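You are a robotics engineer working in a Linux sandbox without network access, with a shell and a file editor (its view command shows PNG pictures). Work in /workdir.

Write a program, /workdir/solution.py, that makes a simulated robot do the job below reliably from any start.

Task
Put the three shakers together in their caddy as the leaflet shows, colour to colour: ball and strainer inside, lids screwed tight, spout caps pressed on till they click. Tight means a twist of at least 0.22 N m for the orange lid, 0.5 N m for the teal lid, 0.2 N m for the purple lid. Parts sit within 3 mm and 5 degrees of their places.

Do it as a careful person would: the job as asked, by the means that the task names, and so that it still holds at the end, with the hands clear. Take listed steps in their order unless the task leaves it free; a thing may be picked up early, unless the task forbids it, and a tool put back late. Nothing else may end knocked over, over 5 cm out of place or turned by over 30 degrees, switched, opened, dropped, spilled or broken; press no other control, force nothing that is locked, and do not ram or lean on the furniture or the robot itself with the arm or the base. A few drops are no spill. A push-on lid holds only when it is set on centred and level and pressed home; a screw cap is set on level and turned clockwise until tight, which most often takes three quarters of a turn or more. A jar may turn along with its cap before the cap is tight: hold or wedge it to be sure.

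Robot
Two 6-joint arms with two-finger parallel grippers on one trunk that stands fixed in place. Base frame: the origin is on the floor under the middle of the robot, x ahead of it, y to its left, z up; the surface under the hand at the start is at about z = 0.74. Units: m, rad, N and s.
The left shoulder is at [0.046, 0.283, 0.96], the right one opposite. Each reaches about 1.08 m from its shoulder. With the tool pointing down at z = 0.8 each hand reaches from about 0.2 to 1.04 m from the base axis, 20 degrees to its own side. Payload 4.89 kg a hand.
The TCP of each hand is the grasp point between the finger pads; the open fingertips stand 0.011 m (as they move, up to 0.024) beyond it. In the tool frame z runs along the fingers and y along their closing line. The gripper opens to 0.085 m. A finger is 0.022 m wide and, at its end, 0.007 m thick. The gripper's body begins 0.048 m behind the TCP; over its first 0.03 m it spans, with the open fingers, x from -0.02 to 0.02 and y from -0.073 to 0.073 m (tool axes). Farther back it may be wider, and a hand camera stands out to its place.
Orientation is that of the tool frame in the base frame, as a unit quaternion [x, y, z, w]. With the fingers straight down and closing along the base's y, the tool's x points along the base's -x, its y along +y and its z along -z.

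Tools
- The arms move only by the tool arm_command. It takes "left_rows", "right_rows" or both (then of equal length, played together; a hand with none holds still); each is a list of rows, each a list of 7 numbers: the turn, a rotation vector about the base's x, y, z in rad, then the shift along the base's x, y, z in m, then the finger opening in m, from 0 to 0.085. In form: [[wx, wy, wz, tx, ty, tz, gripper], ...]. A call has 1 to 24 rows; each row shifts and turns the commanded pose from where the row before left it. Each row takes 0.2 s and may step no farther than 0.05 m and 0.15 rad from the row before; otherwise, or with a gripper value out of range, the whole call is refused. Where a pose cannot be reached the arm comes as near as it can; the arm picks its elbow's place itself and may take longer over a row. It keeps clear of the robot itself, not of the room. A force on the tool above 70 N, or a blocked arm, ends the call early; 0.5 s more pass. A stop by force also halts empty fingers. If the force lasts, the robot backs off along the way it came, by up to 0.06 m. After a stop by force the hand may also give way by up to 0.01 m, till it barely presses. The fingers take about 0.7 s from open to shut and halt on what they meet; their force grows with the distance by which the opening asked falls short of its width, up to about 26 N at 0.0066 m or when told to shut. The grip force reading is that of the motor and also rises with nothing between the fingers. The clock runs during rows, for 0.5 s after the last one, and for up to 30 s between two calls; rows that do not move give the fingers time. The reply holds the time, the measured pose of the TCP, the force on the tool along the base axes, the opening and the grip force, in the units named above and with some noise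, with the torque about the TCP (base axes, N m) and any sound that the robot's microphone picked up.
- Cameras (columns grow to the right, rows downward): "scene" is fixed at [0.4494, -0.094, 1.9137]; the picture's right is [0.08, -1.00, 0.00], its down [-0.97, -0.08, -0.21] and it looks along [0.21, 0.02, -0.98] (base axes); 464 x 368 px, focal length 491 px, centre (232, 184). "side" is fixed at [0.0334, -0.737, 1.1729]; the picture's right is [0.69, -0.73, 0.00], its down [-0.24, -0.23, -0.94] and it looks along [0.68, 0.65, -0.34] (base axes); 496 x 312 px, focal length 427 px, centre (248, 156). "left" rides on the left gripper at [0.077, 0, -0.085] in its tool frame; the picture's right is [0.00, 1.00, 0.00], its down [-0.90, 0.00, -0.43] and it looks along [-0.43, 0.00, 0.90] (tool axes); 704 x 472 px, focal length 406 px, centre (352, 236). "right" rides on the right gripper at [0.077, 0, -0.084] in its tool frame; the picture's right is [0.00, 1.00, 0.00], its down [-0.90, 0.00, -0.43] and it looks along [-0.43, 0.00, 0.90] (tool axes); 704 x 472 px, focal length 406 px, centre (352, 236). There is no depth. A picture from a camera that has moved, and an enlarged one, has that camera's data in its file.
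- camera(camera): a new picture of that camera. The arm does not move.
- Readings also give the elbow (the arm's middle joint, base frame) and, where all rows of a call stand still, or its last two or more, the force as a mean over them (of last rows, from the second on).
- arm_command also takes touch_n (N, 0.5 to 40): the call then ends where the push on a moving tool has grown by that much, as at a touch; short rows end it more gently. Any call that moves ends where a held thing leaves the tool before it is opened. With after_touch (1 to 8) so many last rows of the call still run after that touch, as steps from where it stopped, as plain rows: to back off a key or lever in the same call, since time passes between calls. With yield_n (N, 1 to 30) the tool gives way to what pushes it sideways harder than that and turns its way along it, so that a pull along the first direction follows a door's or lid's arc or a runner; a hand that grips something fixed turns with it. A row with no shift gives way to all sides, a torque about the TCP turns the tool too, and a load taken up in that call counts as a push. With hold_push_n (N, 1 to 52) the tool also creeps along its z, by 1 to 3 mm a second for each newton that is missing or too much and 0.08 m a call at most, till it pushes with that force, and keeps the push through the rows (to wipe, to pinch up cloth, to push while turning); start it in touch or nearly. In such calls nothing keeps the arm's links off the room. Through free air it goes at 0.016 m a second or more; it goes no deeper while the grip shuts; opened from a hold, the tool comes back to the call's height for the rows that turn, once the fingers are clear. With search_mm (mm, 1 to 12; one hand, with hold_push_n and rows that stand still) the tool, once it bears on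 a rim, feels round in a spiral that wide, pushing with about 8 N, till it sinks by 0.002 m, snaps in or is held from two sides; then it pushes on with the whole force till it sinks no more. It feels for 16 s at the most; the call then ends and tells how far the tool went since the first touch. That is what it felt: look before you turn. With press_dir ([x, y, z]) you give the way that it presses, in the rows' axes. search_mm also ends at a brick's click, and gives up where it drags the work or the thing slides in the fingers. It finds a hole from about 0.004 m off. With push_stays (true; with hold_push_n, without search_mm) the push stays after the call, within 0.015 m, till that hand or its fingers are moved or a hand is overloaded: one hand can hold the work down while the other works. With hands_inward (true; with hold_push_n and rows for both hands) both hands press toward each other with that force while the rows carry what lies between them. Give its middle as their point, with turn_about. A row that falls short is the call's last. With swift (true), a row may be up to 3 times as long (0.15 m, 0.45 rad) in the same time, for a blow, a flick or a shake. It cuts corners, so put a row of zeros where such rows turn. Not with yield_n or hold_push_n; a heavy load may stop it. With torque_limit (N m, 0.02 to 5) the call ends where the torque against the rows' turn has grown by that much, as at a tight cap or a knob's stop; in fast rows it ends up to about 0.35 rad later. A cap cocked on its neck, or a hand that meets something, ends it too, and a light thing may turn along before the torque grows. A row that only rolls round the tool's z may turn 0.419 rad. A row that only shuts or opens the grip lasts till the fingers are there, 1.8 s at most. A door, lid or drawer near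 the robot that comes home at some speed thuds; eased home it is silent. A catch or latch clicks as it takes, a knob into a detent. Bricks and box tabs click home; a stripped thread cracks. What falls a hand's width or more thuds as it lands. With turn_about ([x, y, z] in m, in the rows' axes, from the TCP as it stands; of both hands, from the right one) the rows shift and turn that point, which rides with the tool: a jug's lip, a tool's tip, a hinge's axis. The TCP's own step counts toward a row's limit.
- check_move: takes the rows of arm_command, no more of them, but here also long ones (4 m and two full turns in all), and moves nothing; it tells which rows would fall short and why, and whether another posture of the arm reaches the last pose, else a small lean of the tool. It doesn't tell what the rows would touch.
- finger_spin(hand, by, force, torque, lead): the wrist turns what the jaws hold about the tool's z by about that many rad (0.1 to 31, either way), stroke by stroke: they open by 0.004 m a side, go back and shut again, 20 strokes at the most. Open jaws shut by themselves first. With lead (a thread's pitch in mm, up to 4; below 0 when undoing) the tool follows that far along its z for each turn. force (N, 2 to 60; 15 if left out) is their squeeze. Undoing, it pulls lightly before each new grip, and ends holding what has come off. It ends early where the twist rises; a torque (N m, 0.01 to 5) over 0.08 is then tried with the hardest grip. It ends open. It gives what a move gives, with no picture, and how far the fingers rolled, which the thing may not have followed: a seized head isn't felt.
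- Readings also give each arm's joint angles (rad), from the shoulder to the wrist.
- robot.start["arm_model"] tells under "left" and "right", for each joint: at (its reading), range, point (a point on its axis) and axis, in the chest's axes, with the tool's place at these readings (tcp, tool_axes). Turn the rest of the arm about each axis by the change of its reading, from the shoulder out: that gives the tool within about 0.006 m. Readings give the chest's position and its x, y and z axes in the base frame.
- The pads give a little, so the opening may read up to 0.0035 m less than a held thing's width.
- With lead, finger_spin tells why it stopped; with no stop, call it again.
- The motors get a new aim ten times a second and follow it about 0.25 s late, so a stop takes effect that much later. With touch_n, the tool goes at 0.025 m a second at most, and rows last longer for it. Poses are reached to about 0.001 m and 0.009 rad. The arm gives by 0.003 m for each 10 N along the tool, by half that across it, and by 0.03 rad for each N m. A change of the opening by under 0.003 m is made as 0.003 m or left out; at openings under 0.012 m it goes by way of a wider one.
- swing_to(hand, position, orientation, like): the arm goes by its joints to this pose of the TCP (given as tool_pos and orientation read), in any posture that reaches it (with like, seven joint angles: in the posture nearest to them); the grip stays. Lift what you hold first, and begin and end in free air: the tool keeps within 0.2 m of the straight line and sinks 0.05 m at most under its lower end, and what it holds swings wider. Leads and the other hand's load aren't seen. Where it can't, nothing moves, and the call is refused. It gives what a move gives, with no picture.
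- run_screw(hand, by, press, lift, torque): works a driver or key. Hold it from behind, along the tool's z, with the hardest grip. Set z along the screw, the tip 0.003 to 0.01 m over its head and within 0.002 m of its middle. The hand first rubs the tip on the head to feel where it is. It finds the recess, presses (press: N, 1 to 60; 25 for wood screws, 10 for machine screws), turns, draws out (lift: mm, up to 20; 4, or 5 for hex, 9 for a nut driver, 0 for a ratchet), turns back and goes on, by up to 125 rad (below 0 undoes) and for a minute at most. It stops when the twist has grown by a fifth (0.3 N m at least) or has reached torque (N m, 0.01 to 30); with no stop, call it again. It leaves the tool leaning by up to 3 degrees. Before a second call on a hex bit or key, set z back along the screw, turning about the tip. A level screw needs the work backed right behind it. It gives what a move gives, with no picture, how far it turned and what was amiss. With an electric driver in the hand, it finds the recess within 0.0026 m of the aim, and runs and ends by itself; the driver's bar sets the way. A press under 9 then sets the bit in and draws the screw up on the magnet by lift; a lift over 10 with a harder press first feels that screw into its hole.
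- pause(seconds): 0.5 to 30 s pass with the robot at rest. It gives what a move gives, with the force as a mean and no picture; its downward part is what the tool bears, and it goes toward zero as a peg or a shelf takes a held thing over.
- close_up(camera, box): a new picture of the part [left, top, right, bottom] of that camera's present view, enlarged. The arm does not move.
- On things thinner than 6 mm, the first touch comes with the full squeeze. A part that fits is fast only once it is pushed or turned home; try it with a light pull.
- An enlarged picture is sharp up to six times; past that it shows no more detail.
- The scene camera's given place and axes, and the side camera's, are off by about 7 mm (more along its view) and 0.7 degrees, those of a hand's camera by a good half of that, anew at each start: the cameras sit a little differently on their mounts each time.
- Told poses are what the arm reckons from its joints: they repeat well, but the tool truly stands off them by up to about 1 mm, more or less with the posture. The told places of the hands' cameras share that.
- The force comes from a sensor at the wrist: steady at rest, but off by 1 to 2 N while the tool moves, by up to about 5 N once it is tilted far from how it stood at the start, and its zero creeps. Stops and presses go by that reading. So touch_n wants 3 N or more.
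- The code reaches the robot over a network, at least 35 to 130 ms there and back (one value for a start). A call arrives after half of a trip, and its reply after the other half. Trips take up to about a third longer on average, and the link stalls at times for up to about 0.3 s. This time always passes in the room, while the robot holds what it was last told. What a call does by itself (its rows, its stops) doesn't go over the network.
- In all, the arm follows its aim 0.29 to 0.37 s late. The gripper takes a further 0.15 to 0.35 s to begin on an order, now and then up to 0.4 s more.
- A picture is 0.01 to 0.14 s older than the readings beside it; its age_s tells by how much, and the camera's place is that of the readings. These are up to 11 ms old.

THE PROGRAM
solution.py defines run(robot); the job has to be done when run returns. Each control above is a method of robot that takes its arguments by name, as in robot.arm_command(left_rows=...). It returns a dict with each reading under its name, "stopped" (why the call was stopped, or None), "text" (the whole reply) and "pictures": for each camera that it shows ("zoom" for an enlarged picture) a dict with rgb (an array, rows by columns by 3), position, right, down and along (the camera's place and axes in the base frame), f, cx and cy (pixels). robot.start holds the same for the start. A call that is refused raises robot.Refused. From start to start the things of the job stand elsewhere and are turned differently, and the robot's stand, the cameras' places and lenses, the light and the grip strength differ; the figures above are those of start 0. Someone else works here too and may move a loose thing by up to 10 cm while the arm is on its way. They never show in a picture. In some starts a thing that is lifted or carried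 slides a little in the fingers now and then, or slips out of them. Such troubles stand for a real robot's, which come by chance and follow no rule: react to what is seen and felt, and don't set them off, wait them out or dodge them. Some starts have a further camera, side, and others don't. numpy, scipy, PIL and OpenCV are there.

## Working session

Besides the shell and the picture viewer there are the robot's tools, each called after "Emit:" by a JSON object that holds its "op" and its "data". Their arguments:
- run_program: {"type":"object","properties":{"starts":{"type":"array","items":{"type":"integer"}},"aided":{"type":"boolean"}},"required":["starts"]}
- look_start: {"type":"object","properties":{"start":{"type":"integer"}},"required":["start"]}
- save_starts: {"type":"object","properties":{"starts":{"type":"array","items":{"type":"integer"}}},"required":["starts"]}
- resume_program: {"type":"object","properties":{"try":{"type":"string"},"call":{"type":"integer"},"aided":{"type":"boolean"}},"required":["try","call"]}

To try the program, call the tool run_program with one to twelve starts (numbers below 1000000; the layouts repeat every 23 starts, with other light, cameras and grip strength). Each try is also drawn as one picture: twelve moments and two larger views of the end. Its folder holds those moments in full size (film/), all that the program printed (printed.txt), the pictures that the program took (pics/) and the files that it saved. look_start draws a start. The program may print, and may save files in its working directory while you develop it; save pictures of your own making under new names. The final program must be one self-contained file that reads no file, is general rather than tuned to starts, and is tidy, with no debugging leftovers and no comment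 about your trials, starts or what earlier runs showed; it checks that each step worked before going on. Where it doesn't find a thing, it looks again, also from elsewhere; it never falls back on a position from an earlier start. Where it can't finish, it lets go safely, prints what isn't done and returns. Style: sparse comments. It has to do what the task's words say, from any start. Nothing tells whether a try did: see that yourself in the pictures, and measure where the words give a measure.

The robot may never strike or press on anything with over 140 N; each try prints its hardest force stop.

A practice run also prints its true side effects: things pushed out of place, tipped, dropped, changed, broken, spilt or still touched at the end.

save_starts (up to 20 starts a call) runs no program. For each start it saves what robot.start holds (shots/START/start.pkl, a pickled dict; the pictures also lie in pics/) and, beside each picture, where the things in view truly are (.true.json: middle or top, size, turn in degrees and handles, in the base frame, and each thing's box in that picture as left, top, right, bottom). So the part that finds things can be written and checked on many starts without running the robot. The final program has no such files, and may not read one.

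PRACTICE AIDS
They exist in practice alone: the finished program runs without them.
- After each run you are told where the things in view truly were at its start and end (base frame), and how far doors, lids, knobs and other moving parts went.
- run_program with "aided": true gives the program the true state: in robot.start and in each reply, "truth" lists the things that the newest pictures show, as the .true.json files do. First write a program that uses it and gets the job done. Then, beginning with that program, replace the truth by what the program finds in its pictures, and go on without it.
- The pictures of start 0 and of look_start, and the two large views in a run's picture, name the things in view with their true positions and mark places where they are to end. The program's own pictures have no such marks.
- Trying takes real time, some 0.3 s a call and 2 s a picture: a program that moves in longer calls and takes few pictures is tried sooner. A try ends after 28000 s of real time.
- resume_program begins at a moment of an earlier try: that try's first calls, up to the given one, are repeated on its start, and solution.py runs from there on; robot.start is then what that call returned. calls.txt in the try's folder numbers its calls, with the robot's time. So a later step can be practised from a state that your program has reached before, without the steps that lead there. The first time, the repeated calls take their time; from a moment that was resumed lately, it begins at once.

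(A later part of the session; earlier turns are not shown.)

```bash
cd /workdir && cat src/a_geometry.py src/b_vision.py
```

```text
"""Puts three shakers together in their caddy, seeing with the two hand cameras."""
import itertools

import cv2
import numpy as np
from scipy import ndimage
from scipy.spatial.distance import cdist
from scipy.spatial.transform import Rotation, Slerp

AHEAD, LEFT, UP = np.eye(3)
TABLE, MAT, MAT_SIZE = 0.74, 0.748, (0.135, 0.43)
LEAFLET_SIZE = 0.21, 0.149
OVERHEAD = 0.88
OPEN = 0.085
CAMERA_PLACE, CAMERA_TILT = np.array([0.077, 0, -0.085]), 0.4435


class Trouble(Exception):
    """A step did not go as planned."""


# ---------------------------------------------------------------- geometry

def norm(v):
    return np.linalg.norm(v, axis=-1)


def unit(v):
    return v / np.maximum(norm(v), 1e-12)[..., None]


def dot(a, b):
    return (a * b).sum(-1)


def angle(a, b):
    return np.arccos(np.clip(dot(unit(a), unit(b)), -1, 1))


def turn(w):
    w = np.asarray(w, float)
    return Rotation.from_rotvec(w.reshape(-1, 3)).as_matrix().reshape(w.shape + (3,))


def pose(R=np.eye(3), p=np.zeros(3)):
    T = np.zeros(np.broadcast_shapes(np.shape(R)[:-2], np.shape(p)[:-1]) + (4, 4))
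    T[..., :3, :3], T[..., :3, 3], T[..., 3, 3] = R, p, 1
    return T


def shifted(T, d):
    return pose(T[..., :3, :3], T[..., :3, 3] + d)


def mapped(T, points):
    return points @ np.swapaxes(T[..., :3, :3], -1, -2) + T[..., None, :3, 3]


def frame(p, axis):
    """The pose at p whose z is the axis, by the shortest turn from upright."""
    side = np.cross(UP, axis)
    return pose(turn((unit(side) if norm(side) > 1e-9 else AHEAD) * angle(UP, axis)), p)


def steps(path):
    """Rotation vectors and shifts from each pose to the next."""
    R = path[1:, :3, :3] @ np.swapaxes(path[:-1, :3, :3], 1, 2)
    return Rotation.from_matrix(R).as_rotvec(), np.diff(path[:, :3, 3], axis=0)


def resampled(path, marks, at):
    R = Slerp(marks, Rotation.from_matrix(path[:, :3, :3]))(at).as_matrix()
    return pose(R, np.column_stack([np.interp(at, marks, x) for x in path[:, :3, 3].T]))


def line(a, b, count):
    return resampled(np.array([a, b]), [0, 1], np.linspace(0, 1, count + 1))


def pointing(heading, lean):
    """Tool axes: fingers leaning from straight down toward the heading, the camera behind them."""
    return turn(np.multiply.outer(heading, UP)) @ turn(np.multiply.outer(lean, -LEFT)) @ np.diag([-1., 1, -1])


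def box(centre, half, T=np.eye(4)):
    return T @ pose(p=centre), half, 0.


class Room:
    """Boxes and cylinders (pose, half sizes, corner radius) and balls, for asking distances."""

    def __init__(self, grounds, solids, balls):
        poses, half, corner = (np.array(x) for x in zip(*grounds, *solids))
        inverse = np.linalg.inv(poses)
        self.axes = inverse[:, :3, :3].transpose(2, 1, 0).reshape(3, -1).astype(np.float32)
        self.origins = inverse[:, :3, 3].T.astype(np.float32)
        self.core = (half - np.outer(corner, [1, 1, 0])).T.astype(np.float32)
        self.corner, self.grounds, self.balls = corner.astype(np.float32), len(grounds), balls

    def clearance(self, centres, radii):
        """For each set of balls its least gap. Gaps to the ground count fourfold, as fingers work near it."""
        points = centres.reshape(-1, 3).astype(np.float32)
        x, y, z = np.moveaxis(abs((points @ self.axes).reshape(len(points), 3, -1) + self.origins) - self.core, 1, 0)
        side = np.hypot(x.clip(0), y.clip(0)) + np.minimum(np.maximum(x, y), 0) - self.corner
        gaps = np.hypot(side.clip(0), z.clip(0)) + np.minimum(np.maximum(side, z), 0)
        gaps = gaps.reshape(len(centres), len(radii), -1) - radii[:, None].astype(np.float32)
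        gaps[..., :self.grounds] *= 4
        others = (cdist(points, self.balls[0]) - self.balls[1]).min(1).reshape(len(centres), -1) - radii
        return np.minimum(gaps.min((1, 2)), others.min(1))


# ---------------------------------------------------------------- the arms

def fingertip(opening):
    """How far the fingertips stand beyond the TCP."""
    return np.sqrt(0.0572 ** 2 - (opening / 2 - 0.0046) ** 2) - 0.0325


def hand_balls(opening):
    """The hand as rows of x, y, z, radius in the tool frame."""
    y, z = opening / 2, fingertip(opening)
    finger = [(0.0075, y + 0.0035, z - 0.0035, 0.0035), (0.005, y + 0.007, z - 0.013, 0.007),
              (0.005, y + 0.007, z - 0.024, 0.007), (0.004, y + 0.012, z - 0.036, 0.012),
              (0.005, y + 0.021, z - 0.048, 0.015), (0.007, y / 2 + 0.037, z / 2 - 0.063, 0.017),
              (0.006, 0.054, -0.078, 0.02), (0.003, 0.018, -0.069, 0.023)]
    body = [(0, 0, z, 0.046) for z in (-0.11, -0.15, -0.19)] + [(0, 0, z, 0.055) for z in (-0.23, -0.265)]
    camera = [(0.08, 0, -0.098, 0.028), (0.05, 0, -0.11, 0.022), (-0.04, 0, -0.088, 0.026), (-0.04, 0, -0.112, 0.026)]
    return np.vstack([np.multiply(finger, (a, b, 1, 1)) for a in (1, -1) for b in (1, -1)] + [body, camera])


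class Arm:
    """One arm in its elbow-up posture: its state, kinematics and body."""
    UPPER, FORE, ASIDE, ALONG, TOOL = 0.425, 0.392, 0.134, 0.1, 0.242

    def __init__(self, name, start):
        self.name, self.side = name, 1 if name == 'left' else -1
        model = start['arm_model'][name]
        self.base = np.add(start['chest position'], model['point'][0])
        self.limits = np.delete(model['range'], 2, axis=0) + [0.06, -0.06]
        self.limits[2, 0], self.limits[4] = 0.3, (0.4, np.pi - 0.4)
        self.read(start)
        self.rest = pose(pointing(0., 0.), self.base + [0.3, self.side * 0.12, 0.12])
        self.opening, self.held, self.mount = OPEN, None, np.zeros(6)

    def read(self, reply):
        self.at = pose(Rotation.from_quat(reply[self.name + '_orientation']).as_matrix(), reply[self.name + '_tool_pos'])
        self.width = reply[self.name + '_gripper_width']
        self.force, self.moment = (np.array(reply[self.name + key]) for key in ('_contact_force', '_moment'))

    def forward(self, q):
        heading, lift, bend, pitch, swing, roll = q.T[:, :, None]
        out = np.cos(heading) * AHEAD - self.side * np.sin(heading) * LEFT
        across = self.side * np.cross(UP, out)

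        def ray(a):
            return np.sin(a) * out + np.cos(a) * UP
        link, under = ray(lift + bend - pitch + np.pi / 2), ray(lift + bend - pitch + np.pi)
        z = np.sin(swing) * under - np.cos(swing) * across
        x = self.side * np.sin(roll) * np.cross(z, link) - np.cos(roll) * link
        p = self.UPPER * ray(lift) + self.FORE * ray(lift + bend) - self.ASIDE * across + self.ALONG * link + self.TOOL * z
        return pose(np.stack([x, np.cross(z, x), z], -1), self.base + p)

    def inverse(self, T):
        """Joint angles, how far they are inside their limits, and balls along the links."""
        x, z = T[:, :3, 0], T[:, :3, 2]
        centre = T[:, :3, 3] - self.TOOL * z - self.base
        radius = norm(centre[:, :2])
        heading = -self.side * np.arctan2(centre[:, 1], centre[:, 0]) - np.arcsin(np.minimum(self.ASIDE / radius, 1))
        out = np.outer(np.cos(heading), AHEAD) - self.side * np.outer(np.sin(heading), LEFT)
        across = self.side * np.cross(UP, out)
        tip = np.arctan2(-dot(z, out), -z[:, 2])
        link = np.cos(tip)[:, None] * out - np.outer(np.sin(tip), UP)
        wrist = centre - self.ALONG * link + self.ASIDE * across
        bend = np.arccos(np.clip((dot(wrist, wrist) - self.UPPER ** 2 - self.FORE ** 2) / (2 * self.UPPER * self.FORE), -1, 1))
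        lift = np.arctan2(dot(wrist, out), wrist[:, 2]) - np.arctan2(self.FORE * np.sin(bend), self.UPPER + self.FORE * np.cos(bend))
        roll = np.arctan2(self.side * dot(x, np.cross(z, link)), -dot(x, link))
        q = np.column_stack([heading, lift, bend, lift + bend - tip, angle(z, -across), roll])
        slack = np.minimum(np.minimum(q - self.limits[:, 0], self.limits[:, 1] - q).min(1), 5 * (radius - 0.2))
        elbow = self.UPPER * (np.sin(lift)[:, None] * out + np.outer(np.cos(lift), UP))
        balls = ([elbow * k - 0.138 * across for k in (0, 0.25, 0.5, 0.75, 1)] + [elbow + (wrist - elbow) * k for k in np.linspace(0, 1, 7)]
                 + [wrist + 0.025 * across, wrist - 0.06 * across, centre - 0.125 * link, centre - 0.06 * link])
        return q, slack, self.base + np.stack(balls, 1)

    def hand(self, opening, loaded):
        return np.vstack([hand_balls(opening), self.held.balls()]) if loaded and self.held else hand_balls(opening)

    def lowest(self, T):
        hand = self.hand(self.width, True)
        return (mapped(T, hand[:, :3])[..., 2] - hand[:, 3]).min(-1)

    def body(self, T, opening, loaded=False):
        """Ball centres for each pose, their radii, and the gap to the arm's own links (below 0 out of reach)."""
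        _, slack, links = self.inverse(T)
        hand = self.hand(opening, loaded)
        centres = mapped(T, hand[:, :3])
        girth = np.r_[[0.075] * 6, [0.055] * 10]
        wide = (hand[:, 2] > -0.13) & (hand[:, 3] > 0.015) | (hand[:, 2] > 0.03)
        own = (norm(centres[:, wide, None] - links[:, None, :11]) - girth[:11] - hand[wide, 3, None]).min((1, 2))
        return np.concatenate([centres, links], 1), np.r_[hand[:, 3], girth], np.where(slack > 0, own, -1)


# ---------------------------------------------------------------- the things

class Shape:
    """A solid of revolution about its middle. Profile rows: radius and height in mm,
    whether the next face bears the thing's colour, and how well this corner shows."""
    PITCH = 0.0025

    def __init__(self, profile):
        r, h, tone, crease = np.array(profile, float).T
        r, h = r / 1000, (h - h.max() / 2) / 1000
        self.radius, self.half, self.corners = r.max(), h.max(), np.column_stack([r, h])
        self.r, self.h, self.dr = r[:-1], h[:-1], np.diff(r)
        self.dh = np.where(np.diff(h) == 0, 1e-5, np.diff(h))
        self.tone, self.crease = np.r_[tone[:-1], 0], crease
        self.ring, phase = self.spread(2 * np.pi * r)
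        self.out = np.column_stack([np.cos(2 * np.pi * phase), np.sin(2 * np.pi * phase), 0 * phase])
        self.cloud = self.out * r[self.ring, None] + np.outer(h[self.ring], UP)
        self.face, self.run = self.spread(abs(self.dh))

    def spread(self, lengths):
        counts = (lengths / self.PITCH).astype(int)
        return np.repeat(np.arange(len(counts)), counts), np.concatenate([(np.arange(n) + 0.5) / n for n in counts])

    def below(self, axis):
        """How far the thing reaches under its middle when its axis stands so."""
        return (np.stack([norm(axis[..., :2]), -axis[..., 2]], -1) @ self.corners.T).max(-1)

    def hit(self, eye, rays):
        """For each ray the face that it meets first (-1 for none) and the distance."""
        slope, start = rays[:, 2:] * self.dr, self.r * self.dh + (eye[2] - self.h) * self.dr
        a = dot(rays[:, :2], rays[:, :2])[:, None] * self.dh ** 2 - slope ** 2
        b = (rays[:, :2] @ eye[:2])[:, None] * self.dh ** 2 - slope * start
        c = eye[:2] @ eye[:2] * self.dh ** 2 - start ** 2
        with np.errstate(all='ignore'):
            t = (np.multiply.outer([1, -1], np.sqrt(b * b - a * c)) - b) / a
            run = (eye[2] + t * rays[:, 2:] - self.h) / self.dh
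        t = np.where((run >= 0) & (run <= 1) & (t > 0), t, 9).min(0)
        return np.where(t.min(1) < 9, t.argmin(1), -1), t.min(1)

    def contour(self, eye):
        """Points where an edge may show from the eye, their tangents, and for creases the corner's number."""
        r, h = self.corners[self.ring].T
        before, after = (self.dh[i] * (self.out @ eye - r) > self.dr[i] * (eye[2] - h) for i in (self.ring - 1, self.ring))
        keep = (before != after) | before & (self.crease[self.ring] > 0)
        points, tangents = [self.cloud[keep]], [np.cross(UP, self.out[keep])]
        corner = [np.where(before & after, self.ring, 0)[keep]]
        cosine = ((self.r + self.dr * (eye[2] - self.h) / self.dh) / norm(eye[:2]))[self.face]
        keep = (abs(cosine) < 1) & (self.dh[self.face] > 0)
        i, run = self.face[keep], self.run[keep]
        for side in (1, -1):
            phase = np.arctan2(eye[1], eye[0]) + side * np.arccos(cosine[keep])
            out = np.column_stack([np.cos(phase), np.sin(phase), 0 * phase])
            tangents.append(out * self.dr[i, None] + np.outer(self.dh[i], UP))
            points.append(out * self.r[i, None] + np.outer(self.h[i], UP) + tangents[-1] * run[:, None])
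            corner.append(0 * i)
        return np.vstack(points), unit(np.vstack(tangents)), np.concatenate(corner)


SHAPES = {
    'well': Shape([(0, 0, 0, 0), (31.45, 0, 0, 0), (31.45, 0.7, 1, 0), (31.4, 29.3, 1, 0.3), (30.6, 30, 1, 0), (27.8, 30, 1, 0),
                   (26.4, 27.7, 1, 0), (26.55, 1.7, 0, 0.5), (0, 1.7, 0, 0)]),
    'cup': Shape([(0, 0, 0, 0), (23.9, 0, 0, 0.3), (26.3, 58.1, 1, 1), (26.9, 83.9, 0, 1), (26.9, 110, 0, 0.5), (25.2, 110, 0, 0.5),
                  (22.5, 3, 0, 0), (0, 3, 0, 0)]),
    'ball': Shape([(14.85 * np.sin(a), 14.85 * (1 - np.cos(a)), 1, 0) for a in np.linspace(0, np.pi, 13)]),
    'strainer': Shape([(0, 0, 1, 0), (21.8, 0, 0, 0.5), (22, 8.6, 0, 0), (26.45, 8.6, 0, 0.3), (26.6, 9.8, 1, 1), (20.3, 10, 0, 1),
                       (20.3, 2, 0, 0), (6.4, 2, 0, 0), (6.35, 21.4, 1, 0.5), (5.7, 22, 1, 0), (0, 22, 0, 0)]),
    'lid': Shape([(0, 28, 1, 0), (27.8, 28, 1, 0), (27.8, 0, 1, 0.5), (30.4, 0, 1, 0.3), (30.55, 28.7, 1, 0.4), (28.2, 31.3, 1, 0),
                  (9, 31.3, 1, 0), (8.9, 43.5, 1, 0), (8, 45, 1, 0), (6.8, 45, 1, 0.8), (6.8, 29, 1, 0), (0, 29, 0, 0)]),
    'cap': Shape([(0, 14, 1, 0), (9.9, 14, 1, 0), (9.9, 0, 1, 0.8), (12.45, 0, 1, 0.3), (12.65, 17, 1, 0.5), (11.4, 18, 1, 0), (0, 18, 0, 0)])}
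COLOURS = ('orange', 'teal', 'purple')
KINDS = {**dict.fromkeys(COLOURS, ('cup', 'lid', 'cap')), 'yellow': ('ball',), 'white': ('strainer',)}
WELL_SPACING, WELL_HEIGHT = 0.095, MAT + 0.021
CARD = pose(turn(0.525 * LEFT), (TABLE + 0.005) * UP)


class Thing:
    """A part, or a well of the caddy, with its pose and how well that fits the pictures."""

    def __init__(self, kind, colour, T):
        self.kind, self.colour, self.T, self.shape = kind, colour, T, SHAPES[kind]
        self.score = self.share = self.lead = self.failures = 0

    def __str__(self):
        return f'{self.colour} {self.kind}'

    @property
    def p(self):
        return self.T[:3, 3]

    @property
    def axis(self):
        return self.T[:3, 2]

    @property
    def tilt(self):
        return angle(self.axis, UP)

    def at(self, T):
        return Thing(self.kind, self.colour, T)

    def like(self, other):
        return (self.kind, self.colour) == (other.kind, other.colour)

    def solids(self):
        r, h = self.shape.radius, self.shape.half
        pieces = {'lid': [(r, -h, 0.0085), (0.009, 0.0085, h)], 'strainer': [(r, -h, -0.001), (0.007, -0.001, h)]}
        return [(self.T @ pose(p=UP * (a + b) / 2), (r, r, (b - a) / 2), r) for r, a, b in pieces.get(self.kind, [(r, -h, h)])]

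    def balls(self):
        """Rows of x, y, z, radius that about fill the thing."""
< truncated lines 312-402 >
...np.min(limits[colour](), 0).clip(0, 1)
        return self.tones[colour]

    def mask(self, colour):
        if colour not in self.masks:
            self.masks[colour] = self.whites() if colour == 'white' else self.tone(colour) > 0.5
        return self.masks[colour]

    def whites(self):
        """Narrow stretches that are neutral and lighter than their surroundings."""
        small = cv2.resize((self.light * 40).astype(np.uint8), None, fx=0.25, fy=0.25, interpolation=cv2.INTER_AREA)
        around = cv2.resize(cv2.medianBlur(small, 41).astype(np.float32), self.size.tolist()) / 40
        warmth, wood = (x[..., 0] - x[..., 2] for x in (self.light, around))
        blue = self.light[..., 2]
        lighter = (blue - around[..., 2] > 0.16) & (cv2.morphologyEx(blue, cv2.MORPH_TOPHAT, np.ones((27, 27))) > 0.12)
        return lighter & (np.ptp(self.light, axis=2) < 0.33) & ((wood < 0.22) | (warmth < wood - 0.15))

    def patches(self, colour, known=()):
        """Pixels of each patch of the colour that shows whole and belongs to no known thing, largest first."""
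        mask = self.mask(colour).astype(np.uint8)
        for thing in known:
            if thing.colour == colour or colour == 'white' and thing.kind == 'cup':
                hull = self.hull(mapped(thing.T, thing.shape.cloud * 1.06))
                cv2.polylines(cv2.fillConvexPoly(mask, hull, 0), [hull], True, 0, 4)
        mask = cv2.morphologyEx(mask & (self.fingers == 0), cv2.MORPH_CLOSE, np.ones((3, 3)))
        found = []
        for outline in cv2.findContours(mask, cv2.RETR_EXTERNAL, cv2.CHAIN_APPROX_NONE)[0]:
            border = outline[:, 0]
            if len(border) > 25:
                size = np.ptp(border, axis=0).max() * norm(self.ground(border.mean(0), MAT) - self.eye) / self.f
                if 0.018 < size < 0.18 and np.mean([self.shows(border + d) for d in ((2, 2), (-2, 2))]) > 0.9:
                    filled = cv2.drawContours(0 * mask, [cv2.convexHull(outline) if colour == 'white' else outline], 0, 1, -1)
                    found.append(cv2.findNonZero(filled)[:, 0])
        return sorted(found, key=len, reverse=True)

    def cover(self, thing, others):
        """How much of the thing's coloured surface shows its colour; NaN where the picture cannot tell."""
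        span = np.ptp(self.pixels(mapped(thing.T, thing.shape.cloud)), axis=0)
        grid = self.pixels(thing.p) + span * np.mgrid[-0.6:0.6:30j, -0.6:0.6:30j].reshape(2, -1).T
        rays = self.rays(grid)
        face, length = thing.hit(self.eye, rays)
        toned = (thing.shape.tone[face] > 0) & (face != 0)
        keep = toned & self.shows(grid)
        for other in set(others) - {thing}:
            keep[keep] = ~other.hides(self.eye, (self.eye + rays * length[:, None])[keep])
        if keep.sum() < max(40, 0.5 * toned.sum()) or norm(thing.p - self.eye) > 0.5:
            return np.nan
        return self.read(self.mask(thing.colour), grid[keep]).mean()

    def snap(self, pixels, normals, reach, colour, sides):
        """The offset of the best edge along each normal and its quality. Sides tell where the colour lies, 0 for unknown."""
        step = 0.5 if reach < 5 else 1.
        pad = int(round(2 / step))
        offsets = np.arange(-int(reach / step) - pad, int(reach / step) + pad + 1) * step
        strips = (pixels[:, None] + offsets[:, None] * normals[:, None]).astype(np.float32)
        along = (normals[:, None, ::-1] * [1.2, -1.2]).astype(np.float32)
        first, middle, last = (cv2.remap(self.image, strips + k * along, None, cv2.INTER_LINEAR, None, cv2.BORDER_REPLICATE) for k in (-1, 0, 1))
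        colours = (first + middle + last) / 3
        change = ndimage.gaussian_filter1d(norm(np.gradient(colours, step, axis=1)), 0.35 / step, axis=1)
        strength = (change - 0.4 * norm(last - first)).clip(0) / (colours.mean(2) + 30)
        tone = cv2.remap(self.tone(colour), strips, None, cv2.INTER_LINEAR, None, cv2.BORDER_REPLICATE)
        gate = np.where(sides[:, None] != 0, (1.6 * sides[:, None] * (tone[:, :-2 * pad] - tone[:, 2 * pad:])).clip(0, 1), 1)
        a, b, c = (change[:, pad + k:len(offsets) - pad + k] for k in (-1, 0, 1))
        quality = (strength ** 2 / (strength ** 2 + 0.025 ** 2))[:, pad:-pad] * gate * ((b >= a) & (b > c))
        best = np.arange(len(pixels)), np.argmax(quality * strength[:, pad:-pad] ** 0.3 * np.exp(-(offsets[pad:-pad] / reach) ** 2), 1)
        fine = ((a - c) / np.minimum(2 * (a - 2 * b + c), -1e-6))[best].clip(-0.5, 0.5)
        return offsets[pad:-pad][best[1]] + step * fine, quality[best]

    def edges(self, thing, reach, others=()):
        """Rows of: edge point, how the edge moves in the picture as the point moves, its offset, weight and quality."""
        shape, R = thing.shape, thing.T[:3, :3]
        points, tangents, corner = shape.contour((self.eye - thing.p) @ R)
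        points = points @ R.T + thing.p
        keep = self.shows(self.pixels(points))
        for other in {thing, *others}:
            keep[keep] = ~other.hides(self.eye, points[keep])
        points, tangents, corner, pixels = points[keep], tangents[keep] @ R.T, corner[keep], self.pixels(points[keep])
        normals = unit(self.pixels(points + 1e-4 * tangents) - pixels)[:, ::-1] * [1, -1]
        rays = self.rays(np.vstack([pixels - 1.5 * normals, pixels + 1.5 * normals]))
        inner, outer = faces = thing.hit(self.eye, rays)[0].reshape(2, -1)
        tones = shape.tone[faces]
        weights = np.where(corner > 0, shape.crease[corner], np.where(faces.min(0) < 0, 0.5, 0.2))
        for other in {other for other in others if other.colour == thing.colour and norm(other.p - thing.p) < 0.15} - {thing}:
            alike = (faces < 0) & (other.shape.tone[other.hit(self.eye, rays)[0]] > 0).reshape(2, -1)
            tones[alike], weights[alike.any(0)] = 1, 0.1
        sides = tones[0] - tones[1]
        weights[sides != 0] = 1
        weights = weights * norm(np.cross(tangents, unit(points - self.eye)))
        keep = (inner != outer) & ((corner == 0) | (sides != 0) | (np.maximum(inner, outer) == corner) & (abs(inner - outer) == 1))
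        if reach > 5:
            keep &= sides != 0
        if not keep.any():
            return np.zeros((0, 9))
        points, pixels, normals = points[keep], pixels[keep], normals[keep]
        slopes = np.column_stack([self.f * normals, -dot(normals, pixels - self.centre)]) @ self.R.T / ((points - self.eye) @ self.R[:, 2:])
        shaded = thing.colour == 'white' and norm(thing.p - self.eye) < 0.16
        offsets, quality = self.snap(pixels, normals, reach, thing.colour, sides[keep] * (not shaded))
        return np.column_stack([points, slopes, offsets, weights[keep], quality])


def solve(J, rows, reach, stiffness, strain):
    """The robust least-squares step for edge rows, held by springs that are already strained."""
    offsets, trust = rows[:, 6], rows[:, 7] * rows[:, 8]
    weights = trust
    for scale in (reach, reach / 2, reach / 3, reach / 4):
        step = np.linalg.solve((J.T * weights) @ J + stiffness, J.T @ (weights * offsets) - stiffness @ strain)
        weights = trust / (1 + ((offsets - J @ step) / scale) ** 2)
    return step


def fit(views, things, spread, others=(), reaches=(9, 4, 2.5, 2), axes=np.eye(3)):
    """Moves the things together onto their edges. The spread (m and rad, along the axes) is how far they may be off."""
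    start, moved = np.mean([thing.p for thing in things], 0), np.zeros(6)
    A = np.kron(np.eye(2), axes)
    stiffness = A @ np.diag(np.asarray(spread, float) ** -2) @ A.T
    for reach in reaches:
        rows = np.vstack([view.edges(thing, reach, [*others, *things]) for view in views for thing in things])
        pivot = start + moved[:3]
        J = np.column_stack([rows[:, 3:6], np.cross(rows[:, :3] - pivot, rows[:, 3:6])])
        step = solve(J, rows, reach, stiffness, moved)
        moved += step
        for thing in things:
            thing.T = pose(turn(step[3:]), pivot + step[:3]) @ shifted(thing.T, -pivot)
    support = rows[:, 8] * np.exp(-0.5 * ((rows[:, 6] - J @ step) / 0.8) ** 2)
    for thing in things:
        thing.score, thing.share = rows[:, 7] @ (support - 0.45), rows[:, 7] @ support / (rows[:, 7].sum() + 3)
    return things[0].share


def calibrate(arm, views, wells):
    """Finds how the hand's camera truly sits, from pictures of the wells taken from several sides."""
    spread = np.r_[0.02, 0.02, 0.001, 1e-4, 1e-4, 0.05, [0.004] * 3, [0.01] * 3, [0.0004] * 3 * len(views)]
    state = np.r_[np.zeros(6), arm.mount, np.zeros(3 * len(views))]
    told = [view.told for view in views]
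    for reach in (36, 20, 10, 5, 2.5, 2, 2):
        pivot, blocks, columns = wells[1].p.copy(), [], []
        for k, view in enumerate(views):
            rows = np.vstack([view.edges(well, reach, wells) for well in wells])
            points, slopes = rows[:, :3], rows[:, 3:6]
            blocks.append(rows)
            columns.append(np.column_stack([slopes, np.cross(points - pivot, slopes), -slopes @ view.R, -np.cross(points - view.eye, slopes) @ view.R,
                                            np.kron(np.eye(len(views))[k], -slopes)]))
        J, rows = np.vstack(columns), np.vstack(blocks)
        step = solve(J, rows, reach, np.diag((3 / spread) ** 2), state)
        state += step
        arm.mount = state[6:12].copy()
        for well in wells:
            well.T = pose(turn(step[3:6]), pivot + step[:3]) @ shifted(well.T, -pivot)
        for view, T, slip in zip(views, told, state[12:].reshape(-1, 3)):
            view.told = shifted(T, slip)
            view.place()
    return min(rows[:, 7] @ (rows[:, 8] * (abs(rows[:, 6]) < 1)) / (rows[:, 7].sum() + 3) for rows in blocks)


def directions(tilt, count):
    return [turn(a * UP) @ [np.sin(np.radians(tilt)), 0, np.cos(np.radians(tilt))] for a in np.arange(count) * 2 * np.pi / count]


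STANCES = {'ball': [UP], 'cup': [UP, *directions(14, 4), *directions(90, 16), -UP],
           'strainer': [UP, *directions(18, 6), *directions(149, 8)],
           'lid': [UP, *directions(12, 4), *directions(90, 10), *directions(148, 8)],
           'cap': [UP, *directions(25, 6), *directions(90, 10), -UP]}
LOOSE = (0.03, 0.03, 0.004, 0.3, 0.3, 0.3)
FLAT = (0.02, 0.02, 0.0005, 1e-4, 1e-4, 0.1)


def guesses(view, pixels, colour):
    """Resting parts whose coloured outline would cover this patch of pixels, best first, with the overlap."""
    low, high = pixels.min(0), pixels.max(0)
    middle, size = (low + high) / 2, (high - low).max() * 0.85 + 4
    grid = (middle + size * np.mgrid[-1:1:26j, -1:1:26j].reshape(2, -1).T).round()
    grid = grid[view.shows(grid)]
    patch = np.isin(grid @ [1, 4096], pixels @ [1, 4096])
    rays, found = view.rays(grid), []
    for kind in KINDS[colour] if patch.any() else ():
        shape = SHAPES[kind]
        for axis in STANCES[kind]:
            band = 0.016 * axis * (kind == 'cup')
            height = (TABLE + MAT) / 2 + shape.below(axis) + band[2]
            thing, aim = Thing(kind, colour, frame(np.zeros(3), axis)), grid[patch].mean(0)
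            for _ in range(2):
                thing.T[:3, 3] = view.ground(aim, height) - band
                face = thing.hit(view.eye, rays)[0]
                covered = face >= 0 if kind == 'strainer' else shape.tone[face] > 0
                if covered.any():
                    aim = aim + grid[patch].mean(0) - grid[covered].mean(0)
            found.append(((covered & patch).sum() / (covered | patch).sum(), thing))
    return sorted(found, key=lambda pair: -pair[0])


def identify(views, candidates, others):
    """Fits each candidate and gives the best, with its lead over any that would need another grasp."""
    for thing in candidates:
        fit(views[-1:], [thing], LOOSE, others)
        if len(views) > 1:
            fit(views, [thing], LOOSE, others, (14, 7, 4, 2.5, 2))
        if thing.kind == 'ball':
            thing.T = pose(p=thing.p)
        thing.score -= 3 * (thing.tilt > 0.8)
    best = max(candidates, key=lambda thing: thing.score)
    best.lead = best.score - max([0] + [thing.score for thing in candidates if thing.kind != best.kind or angle(thing.axis, best.axis) > 0.5])
    return best


def find_caddy(view, group):
    """Moves the group (the three wells first, then what stands in them) to where the picture shows it."""
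    spots = [(i, pixels.mean(0)) for i, colour in enumerate(COLOURS) for pixels in view.patches(colour)]
    row, best = group[0].p - group[2].p, None
    for ((i, first), (j, second)), height in itertools.product(itertools.combinations(spots, 2), (0.775, 0.825, 0.875)):
        a, b = view.ground(first, height), view.ground(second, height)
        if i < j and abs(norm(a - b) / (j - i) - WELL_SPACING) < 0.012:
            R = turn(UP * (np.arctan2(*(a - b)[1::-1]) - np.arctan2(*row[1::-1])))
            move = pose(R, ((a + b) - R @ (group[i].p + group[j].p)) / 2 * [1, 1, 0])
            trial = [thing.at(move @ thing.T) for thing in group]
            if fit([view], trial, (0.02, 0.02, 0.003, 1e-4, 1e-4, 0.1), reaches=(20, 9, 4, 2.5, 2)) > (best[0].share if best else 0.5):
                best = trial
    for thing, found in zip(group, best or ()):
        thing.T = shifted(found.T, UP * (thing.p[2] - found.p[2]))
    return best is not None


def find_outline(views, T, sides, shade, reach):
    """Shifts and turns T on the table until the pictures show a step of this shade across its sides (from, to, outward)."""
    points = np.vstack([np.linspace(a, b, 30) for a, b, _ in sides])
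    outward = np.repeat([0.002 * out for _, _, out in sides], 30, axis=0)
    for x, y, yaw in ((reach, 0, 0.15), (0, reach, 0), (0.006, 0, 0.015), (0, 0.006, 0)):
        grid = np.meshgrid(*(np.linspace(-a, a, 1 + 2 * int(a / b)) for a, b in ((x, 0.002), (y, 0.001), (yaw, min(yaw / 5, 0.01) + 1e-9))))
        x, y, yaw = (a.reshape(-1, 1) for a in grid)
        trials, contrast = T @ pose(turn(yaw * UP), x * AHEAD + y * LEFT), 0
        for view in views:
            inner, outer = (view.pixels(mapped(trials, points + k * outward)) for k in (-1, 1))
            step = (view.read(view.light, outer) - view.read(view.light, inner)) @ shade
            contrast += (step.clip(-0.1, 0.3) * view.shows(inner) * view.shows(outer)).sum(1)
        T = trials[np.argmax(contrast)]
    return T


def find_mat(views, guess):
    x, y = MAT_SIZE
    sides = [((-x, -y, TABLE), (-x, y, TABLE), -AHEAD), ((x, -y, MAT), (x, y, MAT), AHEAD)]
    return find_outline(views, guess, sides + [((-x, k * y, MAT), (x, k * y, MAT), k * LEFT) for k in (1, -1)], [1, 0, -1], 0.12)


def find_leaflet(views, guess):
    foot, up = CARD[:3, 3], CARD[:3, 2]
    ends = [foot + k * LEAFLET_SIZE[0] * LEFT for k in (1, -1)]
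    sides = [(foot, end, -up) for end in ends] + [(end, end + 0.25 * up, unit(end - foot)) for end in ends]
    return find_outline(views, guess, sides, [0, 0, -1], 0.06)
```

```bash
cd /workdir && sed -n 108,206p src/b_vision.py
```

```text
        pieces = {'lid': [(r, -h, 0.0085), (0.009, 0.0085, h)], 'strainer': [(r, -h, -0.001), (0.007, -0.001, h)]}
        return [(self.T @ pose(p=UP * (a + b) / 2), (r, r, (b - a) / 2), r) for r, a, b in pieces.get(self.kind, [(r, -h, h)])]

    def balls(self):
        """Rows of x, y, z, radius that about fill the thing."""
        r, h = self.shape.radius, self.shape.half
        if self.kind in ('lid', 'strainer'):
            small = h * 0.7
            points = [*(turn(a * UP) @ [r - 0.8 * small, 0, small - h] for a in np.arange(8) * np.pi / 4), UP * (h - small)]
        else:
            small, points = r * 1.15, np.outer(np.linspace(-1, 1, 4), UP * max(h - 0.7 * r, 0))
        return np.column_stack([mapped(self.T, np.array(points)), np.full(len(points), small)])

    def hit(self, eye, rays):
        R = self.T[:3, :3]
        return self.shape.hit((eye - self.p) @ R, rays @ R)

    def hides(self, eye, points):
        rays, lengths = unit(points - eye), norm(points - eye)
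        hidden = norm(np.cross(rays, self.p - eye)) < np.hypot(self.shape.radius, self.shape.half)
        if hidden.any():
            hidden[hidden] = self.hit(eye, rays[hidden])[1] < lengths[hidden] - 0.0015
        return hidden


class Card:
    """The leaflet, as something that hides what lies behind it."""
    colour = None

    def __init__(self, leaflet):
        self.p, self.inverse = leaflet[:3, 3], np.linalg.inv(leaflet @ CARD)

    def hides(self, eye, points):
        a, b = mapped(self.inverse, eye[None]), mapped(self.inverse, points)
        _, across, up = (a + (b - a) * a[:, :1] / (a - b)[:, :1]).T
        return (a[:, 0] * b[:, 0] < 0) & (abs(across) < LEAFLET_SIZE[0] + 0.002) & (up < 2 * LEAFLET_SIZE[1])


# ---------------------------------------------------------------- seeing

class View:
    """One picture of a hand camera."""

    def __init__(self, picture, arm):
        self.arm, self.f = arm, picture['f']
        self.centre = np.array([picture['cx'], picture['cy']]) - 0.5
        axes = Rotation.from_matrix(np.column_stack([picture[key] for key in ('right', 'down', 'along')]))
        self.told = pose(axes.as_matrix(), picture['position'])
        self.place()
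        self.image = cv2.GaussianBlur(np.asarray(picture['rgb'], np.float32), (0, 0), 0.7)
        self.light = np.log(self.image + 12)
        self.size = np.array(self.image.shape[1::-1])
        self.tones, self.masks = {}, {}
        self.fingers = np.zeros(self.image.shape[:2], np.uint8)
        y, z = arm.width / 2, fingertip(arm.width)
        links = [[(0.012, y - 0.001, z + 0.001), (0.012, y + 0.009, z + 0.001), (0.012, y - 0.001, z - 0.04), (0.012, y + 0.02, z - 0.04)],
                 [(0.012, y + 0.001, z - 0.036), (0.012, y + 0.03, z - 0.036), (0.018, 0.073, -0.07), (0.018, 0.004, -0.065)]]
        for link, side in itertools.product(links, (1, -1)):
            corners = np.vstack([np.multiply(link, (a, side, 1)) for a in (1, -1)])
            cv2.fillConvexPoly(self.fingers, self.hull(mapped(arm.at, corners)), 1)

    def place(self):
        self.T = self.told @ pose(turn(self.arm.mount[3:]), self.arm.mount[:3])
        self.eye, self.R = self.T[:3, 3], self.T[:3, :3]

    def pixels(self, points):
        local = (points - self.eye) @ self.R
        return self.centre + self.f * local[..., :2] / np.maximum(local[..., 2:], 0.01)

    def hull(self, points):
        return cv2.convexHull(self.pixels(points).round().astype(np.int32))

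    def rays(self, pixels):
        flat = (pixels - self.centre) / self.f
        return unit(np.concatenate([flat, np.ones_like(flat[..., :1])], -1)) @ self.R.T

    def ground(self, pixels, height):
        rays = self.rays(pixels)
        return self.eye + rays * (height - self.eye[2]) / np.minimum(rays[..., 2:], -1e-3)

    def read(self, image, pixels):
        x, y = np.moveaxis(pixels.round().clip(0, self.size - 1).astype(int), -1, 0)
        return image[y, x]

    def shows(self, pixels):
        return ((pixels > 2) & (pixels < self.size - 3)).all(-1) & (self.read(self.fingers, pixels) == 0)

    def tone(self, colour):
        """How much each pixel has the colour, from 0 to 1; white counts by brightness alone."""
        if colour not in self.tones:
            red, green, blue = np.moveaxis(self.light, 2, 0)
            a, b = red - green, green - blue
            limits = {'orange': lambda: ((a - 0.26) / 0.2, (b - 0.05) / 0.1), 'teal': lambda: ((-a - 0.2) / 0.3, (b + 0.25) / 0.1),
                      'purple': lambda: ((a - b - 0.2) / 0.35, (-b - 0.05) / 0.15, (a + 0.05) / 0.1),
                      'yellow': lambda: ((b - 0.42) / 0.3, (0.4 - a) / 0.08, (a + 0.1) / 0.1)}
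            self.tones[colour] = blue / 0.2 if colour == 'white' else np.min(limits[colour](), 0).clip(0, 1)
        return self.tones[colour]

    def mask(self, colour):
```

```bash
cd /workdir && cat src/c_motion.py src/d_watch.py
```

```text
# ---------------------------------------------------------------- moving

def furniture(mat, leaflet):
    """Grounds and solids of the work station: table, mat, ball rest; shelf, its legs, the leaflet and its stand."""
    grounds = [box([0, 0, TABLE - 0.1], (3, 3, 0.1))]
    if mat is None:
        return grounds, []
    grounds += [box([0, 0, TABLE], (*MAT_SIZE, MAT - TABLE), mat), box([-0.015, -0.297, MAT], (0.02, 0.088, 0.006), mat)]
    solids = [box([0.415, -0.025, 1.74], (0.25, 0.5, 0.5), mat), *(box([0.37, y, 1], (0.035, 0.03, 0.3), mat) for y in (0.455, -0.47))]
    (wide, high), card = LEAFLET_SIZE, leaflet @ CARD
    return grounds, solids + [box([0.002, 0, high], (0.002, wide, high), card), box([0.06, 0, high], (0.06, wide - 0.02, high), card)]


class Mover:
    """Moves the arms on paths that keep clear of everything known."""

    def __init__(self, robot):
        self.robot = robot
        self.left, self.right = self.arms = [Arm(name, robot.start) for name in ('left', 'right')]
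        self.mat = self.leaflet = None
        self.shakers, self.loose = {}, []

    @property
    def caddy(self):
        """The three wells, then the parts in them."""
        return [shaker[kind] for kind in SHAPES for shaker in self.shakers.values() if kind in shaker]

    @property
    def things(self):
        return self.caddy + self.loose

    def besides(self, *things):
        """All else that can hide something."""
        return [thing for thing in self.things if thing not in things] + ([] if self.leaflet is None else [Card(self.leaflet)])

    def other(self, arm):
        return self.left if arm is self.right else self.right

    def room(self, arm, without=(), alone=True):
        grounds, solids = furniture(self.mat, self.leaflet)
        solids += [solid for thing in self.things if thing not in without for solid in thing.solids()]
        if self.shakers:
            grounds.append(box(-0.018 * UP, (0.042, 0.14, 0.003), self.caddy[1].T))
        other = self.other(arm)
        centres, radii, _ = other.body((other.rest if alone else other.at)[None], other.width)
        return Room(grounds, solids, (centres[0], radii))

    def gaps(self, arm, poses, room, opening, loaded=False):
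        """The least gap at each pose."""
        centres, radii, own = arm.body(poses.reshape(-1, 4, 4), opening, loaded)
        return np.minimum(room.clearance(centres, radii), own).reshape(poses.shape[:-2])

    def call(self, control, **arguments):
        reply = getattr(self.robot, control)(**arguments)
        for arm in self.arms:
            arm.read(reply)
        return reply

    def command(self, arm, rows, **options):
        rows = np.column_stack([rows, np.full(len(rows), arm.opening)])
        for part in np.array_split(rows, -(-len(rows) // 24)):
            reply = self.call('arm_command', **{arm.name + '_rows': part.tolist()}, **options)
            if reply['stopped']:
                break
        return reply

    def follow(self, arm, path, speed, **options):
        path = np.concatenate([arm.at[None], np.reshape(path, (-1, 4, 4))])
        turns, shifts = steps(path)
        times = np.r_[0, np.cumsum(np.maximum(norm(shifts) / speed, norm(turns) / 0.72) + 1e-6)]
        rows = np.hstack(steps(resampled(path, times, np.linspace(0, times[-1], 2 + int(times[-1] / 0.2)))))
        return self.command(arm, np.vstack([rows, np.zeros(6)]), **options)

    def move(self, arm, path, speed=0.1):
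        self.check(arm, self.follow(arm, path, speed)['stopped'])

    def feel(self, arm, goal, force=5., speed=0.025):
        """Goes straight for the goal and tells whether a touch ended the move."""
        stopped = self.follow(arm, goal, speed, touch_n=force)['stopped']
        touched = bool(stopped) and 'changed by' in stopped
        self.check(arm, not touched and stopped)
        return touched

    def check(self, arm, stopped):
        if stopped:
            raise Trouble(f'the {arm.name} arm {stopped}')
        if arm.held and arm.width < 0.006:
            raise Trouble(f'the {arm.held} has left the hand')

    def grip(self, arm, opening):
        arm.opening = float(np.clip(opening, 0, OPEN))
        if abs(arm.opening - arm.width) > 0.002:
            self.command(arm, np.zeros((1, 6)))

    def route(self, arm, goal):
        """The cheapest path that rises or draws back, crosses over, and comes in again; with its gaps."""
        room, opening = self.room(arm, alone=False), max(arm.opening, arm.width)
        ends = np.array([arm.at, goal])
        least = np.minimum(0.005, self.gaps(arm, ends, room, opening, True) - 0.002)

        def rate(path, least):
            gap = self.gaps(arm, path, room, opening, True)
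            turns, shifts = steps(path)
            weight = 1 + 2 * (arm.lowest(path) < OVERHEAD) + 30 * np.clip(1 - gap / 0.04, 0, None) ** 2
            cost = (norm(shifts) + 0.2 * norm(turns)) @ (weight[1:] + weight[:-1]) / 2
            return (cost if gap.min() > least else np.inf), path, gap

        offsets = [np.array([-back, 0, up]) for back in (0, 0.07, 0.15, 0.26) for up in (0, 0.04, 0.1, 0.17)]
        outs, ins = ([rate(line(T, shifted(T, d), 1 + int(norm(d) / 0.015)), gap) for d in offsets] for T, gap in zip(ends, least))
        pairs = [(a[0] + b[0] + norm(a[1][-1, :3, 3] - b[1][-1, :3, 3]), a, b) for a in outs for b in ins]
        best, found = np.inf, None
        for bound, a, b in sorted(pairs, key=lambda pair: pair[0]):
            if bound >= best:
                break
            q = arm.inverse(np.array([a[1][-1], b[1][-1]]))[0]
            count = 3 + int(abs(q[1] - q[0]) @ [30, 25, 20, 10, 10, 5])
            cost, path, gap = rate(arm.forward(np.linspace(*q, count)), 0.005)
            if a[0] + cost + b[0] < best:
                best = a[0] + cost + b[0]
                found = np.concatenate([a[1][1:], path[1:-1], b[1][::-1]]), np.r_[a[2][1:], gap[1:-1], b[2][::-1]]
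        if found is None:
            raise Trouble(f'no free path for the {arm.name} arm')
        return found

    def travel(self, arm, goal, alone=True):
        if alone:
            self.park(self.other(arm))
        path, gap = self.route(arm, goal)
        self.move(arm, path, np.clip(0.05 + 5 * gap, 0.06, 0.16 if arm.held else 0.24))

    def park(self, arm):
        if norm(arm.at[:3, 3] - arm.rest[:3, 3]) > 0.02:
            self.travel(arm, arm.rest, alone=False)

    def withdraw(self, arm, by=0.06):
        self.move(arm, shifted(arm.at, -by * arm.at[:3, 2]))

    def viewpoint(self, arm, target, distance, heading, pitch, floor=0.):
        """A free hand pose that aims the camera at the target from about the wished direction (degrees)."""
        swings, dips, backs = (x.ravel() for x in np.meshgrid([0, 20, -20, 45, -45, 75, -75], [0, 12, -12, 24], [0, 0.05, 0.12]))
        R = pointing(np.radians(heading + swings), np.radians(pitch + dips) - CAMERA_TILT)
        along = R @ [-np.sin(CAMERA_TILT), 0, np.cos(CAMERA_TILT)]
        T = pose(R, target - (distance + backs)[:, None] * along - R @ CAMERA_PLACE)
        gap = self.gaps(arm, T, self.room(arm), arm.width if arm.held else OPEN, True)
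        eyes = T[:, :3, 3] + R @ CAMERA_PLACE
        blocked = [sum(thing.hides(eye, target[None])[0] for thing in self.besides() if norm((thing.p - target)[:2]) > 0.02) for eye in eyes]
        cost = abs(swings) / 60 + abs(dips) / 30 + 8 * backs + 20 * np.clip(0.04 - gap, 0, None) + blocked
        cost[(gap < 0.012) | (arm.lowest(T) < floor)] = np.inf
        return T[cost.argmin()] if cost.min() < np.inf else None


# ---------------------------------------------------------------- keeping track

PARTS = ('cup', 'ball', 'strainer', 'lid', 'cap')
PLAIN = {'ball': 'yellow', 'strainer': 'white'}
SURE = 0.55


class Watcher(Mover):
    """Finds the caddy and the loose parts, and notices when they have moved."""

    def __init__(self, robot):
        super().__init__(robot)
        self.absent, self.last_seen = set(), None

    def photo(self, arm):
        return View(self.robot.camera(camera=arm.name)['pictures'][arm.name], arm)

    def look(self, arm, target, distance, heading, pitch, floor=0.):
        goal = self.viewpoint(arm, np.array(target), distance, heading, pitch, floor)
        if goal is None:
            return None
        self.travel(arm, goal)
        if not arm.held:
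            self.grip(arm, OPEN)
        return self.photo(arm)

    def looks(self, arm, target, directions, floor=0.):
        """Views of the target from those of the directions (distance, heading, pitch) that the hand can reach."""
        return filter(None, (self.look(arm, target, *direction, floor) for direction in directions))

    def on_mat(self, x, y):
        return mapped(self.mat, np.array([[x, y, MAT]]))[0]

    def locate_caddy(self, arm):
        group = self.caddy or [Thing('well', colour, pose(p=[0, WELL_SPACING * (1 - i), WELL_HEIGHT])) for i, colour in enumerate(COLOURS)]
        first = self.caddy[1].p if self.shakers else np.array([0.65, 0, MAT])
        for pitch, shift in itertools.product((30, 15), ((0, 0), (0, -0.2), (0, 0.2), (0.12, 0), (-0.15, 0))):
            view = self.look(arm, first + [*shift, 0], 0.45, 0, pitch, OVERHEAD)
            if view and find_caddy(view, group):
                self.shakers = self.shakers or {well.colour: {'well': well} for well in group}
                return view
        raise Trouble('the caddy is not to be seen')

    def track(self, view, colour, *others):
        """Fits a shaker, or the wells while it has no cup, anew to a view. False if it is not about where it was."""
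        shaker = self.shakers[colour]
        group = [shaker[kind] for kind in ('cup', 'lid', 'cap') if kind in shaker] or self.caddy[:3]
        trial = [thing.at(thing.T) for thing in group]
        share = fit([view], trial, (0.004, 0.004, 1e-4, 1e-4, 1e-4, 0.02), [*others, *self.besides(*group)])
        if share < 0.4 or norm((trial[0].p - shaker['well'].p)[:2]) > 0.005 and 'cup' in shaker:
            return False
        for thing, found in zip(group, trial):
            thing.T = pose(found.T[:3, :3], [*found.p[:2], thing.p[2]])
        return True

    def survey(self):
        views = [self.locate_caddy(self.right)]
        self.mat = pose(p=self.caddy[1].p * [1, 1, 0])
        self.leaflet = shifted(self.mat, 0.15 * AHEAD)
        for arm in (self.right, self.left):
            for _ in range(3):
                sides = list(self.looks(arm, self.caddy[1].p + 0.015 * UP, ((0.27, 0, 45), (0.26, -80, 25), (0.24, 0, 10), (0.26, 80, 25)), OVERHEAD))
                if len(sides) > 2 and calibrate(arm, sides, self.caddy) > 0.4:
                    break
                arm.mount = np.zeros(6)
                self.locate_caddy(arm)
            else:
                raise Trouble(f'the {arm.name} camera cannot be checked against the caddy')
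            for x in (0.2, -0.09):
                views += self.looks(arm, self.on_mat(x, 0.3 * arm.side), [(0.43, 0, 36)], OVERHEAD)
        views[0].place()
        self.mat = find_mat(views, self.mat)
        self.leaflet = find_leaflet(views, self.mat @ pose(p=0.16 * AHEAD))
        for view in views:
            self.notice(view)

    def possible(self, eye, p):
        """Whether a thing could lie at p and be seen from the eye: on the table, and not behind the leaflet."""
        x, y, z = mapped(np.linalg.inv(self.mat), p[None])[0]
        card = Card(self.leaflet)
        depth, across, _ = mapped(card.inverse, p[None])[0]
        covered = depth > 0 and abs(across) < LEAFLET_SIZE[0] or card.hides(eye, p[None])[0]
        return abs(x + 0.015) < 0.41 and abs(y) < 0.61 and z > TABLE and not covered

    def candidates(self, view, pixels, colour):
        if not any(self.possible(view.eye, view.ground(pixels.mean(0), z)) for z in (0.755, 0.82)):
            return []
        found = [(overlap, thing) for overlap, thing in guesses(view, pixels, colour) if self.possible(view.eye, thing.p)]
        return [thing for overlap, thing in found[:10] if overlap > max(0.3, found[0][0] - 0.25)]

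    def forget(self, thing):
        self.loose = [other for other in self.loose if other is not thing]
        self.last_seen = thing.p

    def mind_caddy(self, view):
        if any(view.cover(well, self.besides()) < 0.3 for well in self.caddy[:3]):
            find_caddy(view, self.caddy)

    def notice(self, view):
        """Brings the caddy and the loose things up to date with a view."""
        self.mind_caddy(view)
        covers = {thing: view.cover(thing, self.besides()) for thing in self.loose}
        for thing in [thing for thing in covers if covers[thing] < 0.15]:
            self.forget(thing)
        doubtful = [thing for thing in self.loose if covers[thing] < 0.55]
        for colour in KINDS:
            for pixels in view.patches(colour, [thing for thing in self.things if thing not in doubtful]):
                candidates = self.candidates(view, pixels, colour)
                thing = candidates and identify([view], candidates, self.besides(*doubtful))
                if not thing or thing.share < SURE + 0.05 * (colour == 'white') or thing.score < 4 or not self.possible(view.eye, thing.p):
                    continue
                if any(norm(thing.p - other.p) < 0.022 or colour in COLOURS and thing.like(other) and other in self.caddy
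                       for other in self.things if other not in doubtful):
                    continue
                old = next((other for other in doubtful if other.colour == colour and norm(thing.p - other.p) < 0.04), None)
                if old:
                    doubtful.remove(old)
                    old.kind, old.shape, old.T = thing.kind, thing.shape, thing.T
                else:
                    self.loose.append(thing)

    def missing(self):
        """The parts, as kind, colour and number, that are neither in place nor known to lie anywhere."""
        wanted = [(kind, PLAIN.get(kind, colour)) for kind in PARTS for colour in COLOURS]
        have = [(thing.kind, thing.colour) for thing in self.things]
        return {(*part, n) for part in wanted for n in range(wanted.count(part) - have.count(part))}

    def search(self):
        """Looks over the table, from where a thing was last seen outward, until every part is known."""
        places = [(x, y) for x in (-0.3, -0.15, -0.02, 0.11, 0.27) for y in (-0.46, -0.24, 0, 0.24, 0.46) if x < 0.2 or y]
        near = self.caddy[1].p if self.last_seen is None else self.last_seen
        places.sort(key=lambda place: norm(self.on_mat(*place) - near))
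        for (swing, pitch), (x, y) in itertools.product(((0, 20), (-70, 30)), places):
            if self.missing() <= self.absent:
                break
            arm = self.left if y > 0 else self.right
            for view in self.looks(arm, self.on_mat(x, y), [(0.34, swing * arm.side, pitch)], OVERHEAD):
                self.notice(view)
        self.absent = self.missing()

    def study(self, arm, thing):
        """Looks at a loose thing from several sides until its pose is sure, and gives the views."""
        views, kind, distance = [], thing.kind, 0.21 + thing.shape.half
        for view in self.looks(arm, thing.p, [(distance, *way) for way in ((45, 40), (-45, 40), (0, 20), (100, 40), (-100, 40), (0, 55))]):
            self.notice(view)
            if thing not in self.loose or thing.kind != kind:
                raise Trouble(f'the {thing.colour} {kind} is not where it was')
            views.append(view)
            if len(views) < 2:
                continue
            patches = view.patches(thing.colour, [other for other in self.things if other is not thing])
            rivals = [rival for pixels in patches for rival in self.candidates(view, pixels, thing.colour) if norm(rival.p - thing.p) < 0.04]
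            best = identify(views, [thing.at(thing.T), *rivals], self.besides(thing))
            thing.share = best.share * best.like(thing)
            if thing.share > SURE:
                thing.T = best.T
                if best.lead > 5:
                    break
        if len(views) < 2 or thing.share < SURE:
            self.forget(thing)
            raise Trouble(f'what looked like a {thing} is none')
        for other in self.loose:
            if other is not thing and norm(other.p - thing.p) < 0.12:
                self.refine(views, other)
        return views

    def refine(self, views, thing):
        """Fits a resting thing anew, if the views bear it out; one that stands about level is taken as level."""
        trial, others = thing.at(thing.T), self.besides(thing)
        if fit(views, [trial], (0.004, 0.004, 0.003, 0.15, 0.15, 0.15), others) < 0.5:
            return False
        if thing.kind == 'ball' or trial.tilt * trial.shape.radius < 0.0012:
            trial.T = pose(p=trial.p)
            fit(views, [trial], (0.004, 0.004, 0.003, 1e-4, 1e-4, 1e-4), others, (2.5, 2))
        thing.T = trial.T
        return True

    def examine(self, arm, view):
        """Measures how the held thing sits between the fingers, and gives it in the room's frame."""
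        trials = [arm.held.at(arm.at @ shifted(arm.held.T, slide * UP)) for slide in (0, 0, -0.004, 0.004, -0.008, -0.012)]
        for trial, reaches in zip(trials, [(30, 16, 8, 4, 2.5, 2)] + [(8, 4, 2.5, 2)] * 5):
            fit([view], [trial], (0.003, 0.0007, 0.003, 0.02, 0.1, 0.02), (), reaches, arm.at[:3, :3])
        thing = max(trials, key=lambda trial: trial.share)
        if thing.share < 0.3:
            raise Trouble(f'the {thing} is not seen well in the hand')
        if thing.kind == 'ball':
            thing.T = frame(thing.p, -arm.at[:3, 2])
        arm.held.T = np.linalg.inv(arm.at) @ thing.T
        return thing
```

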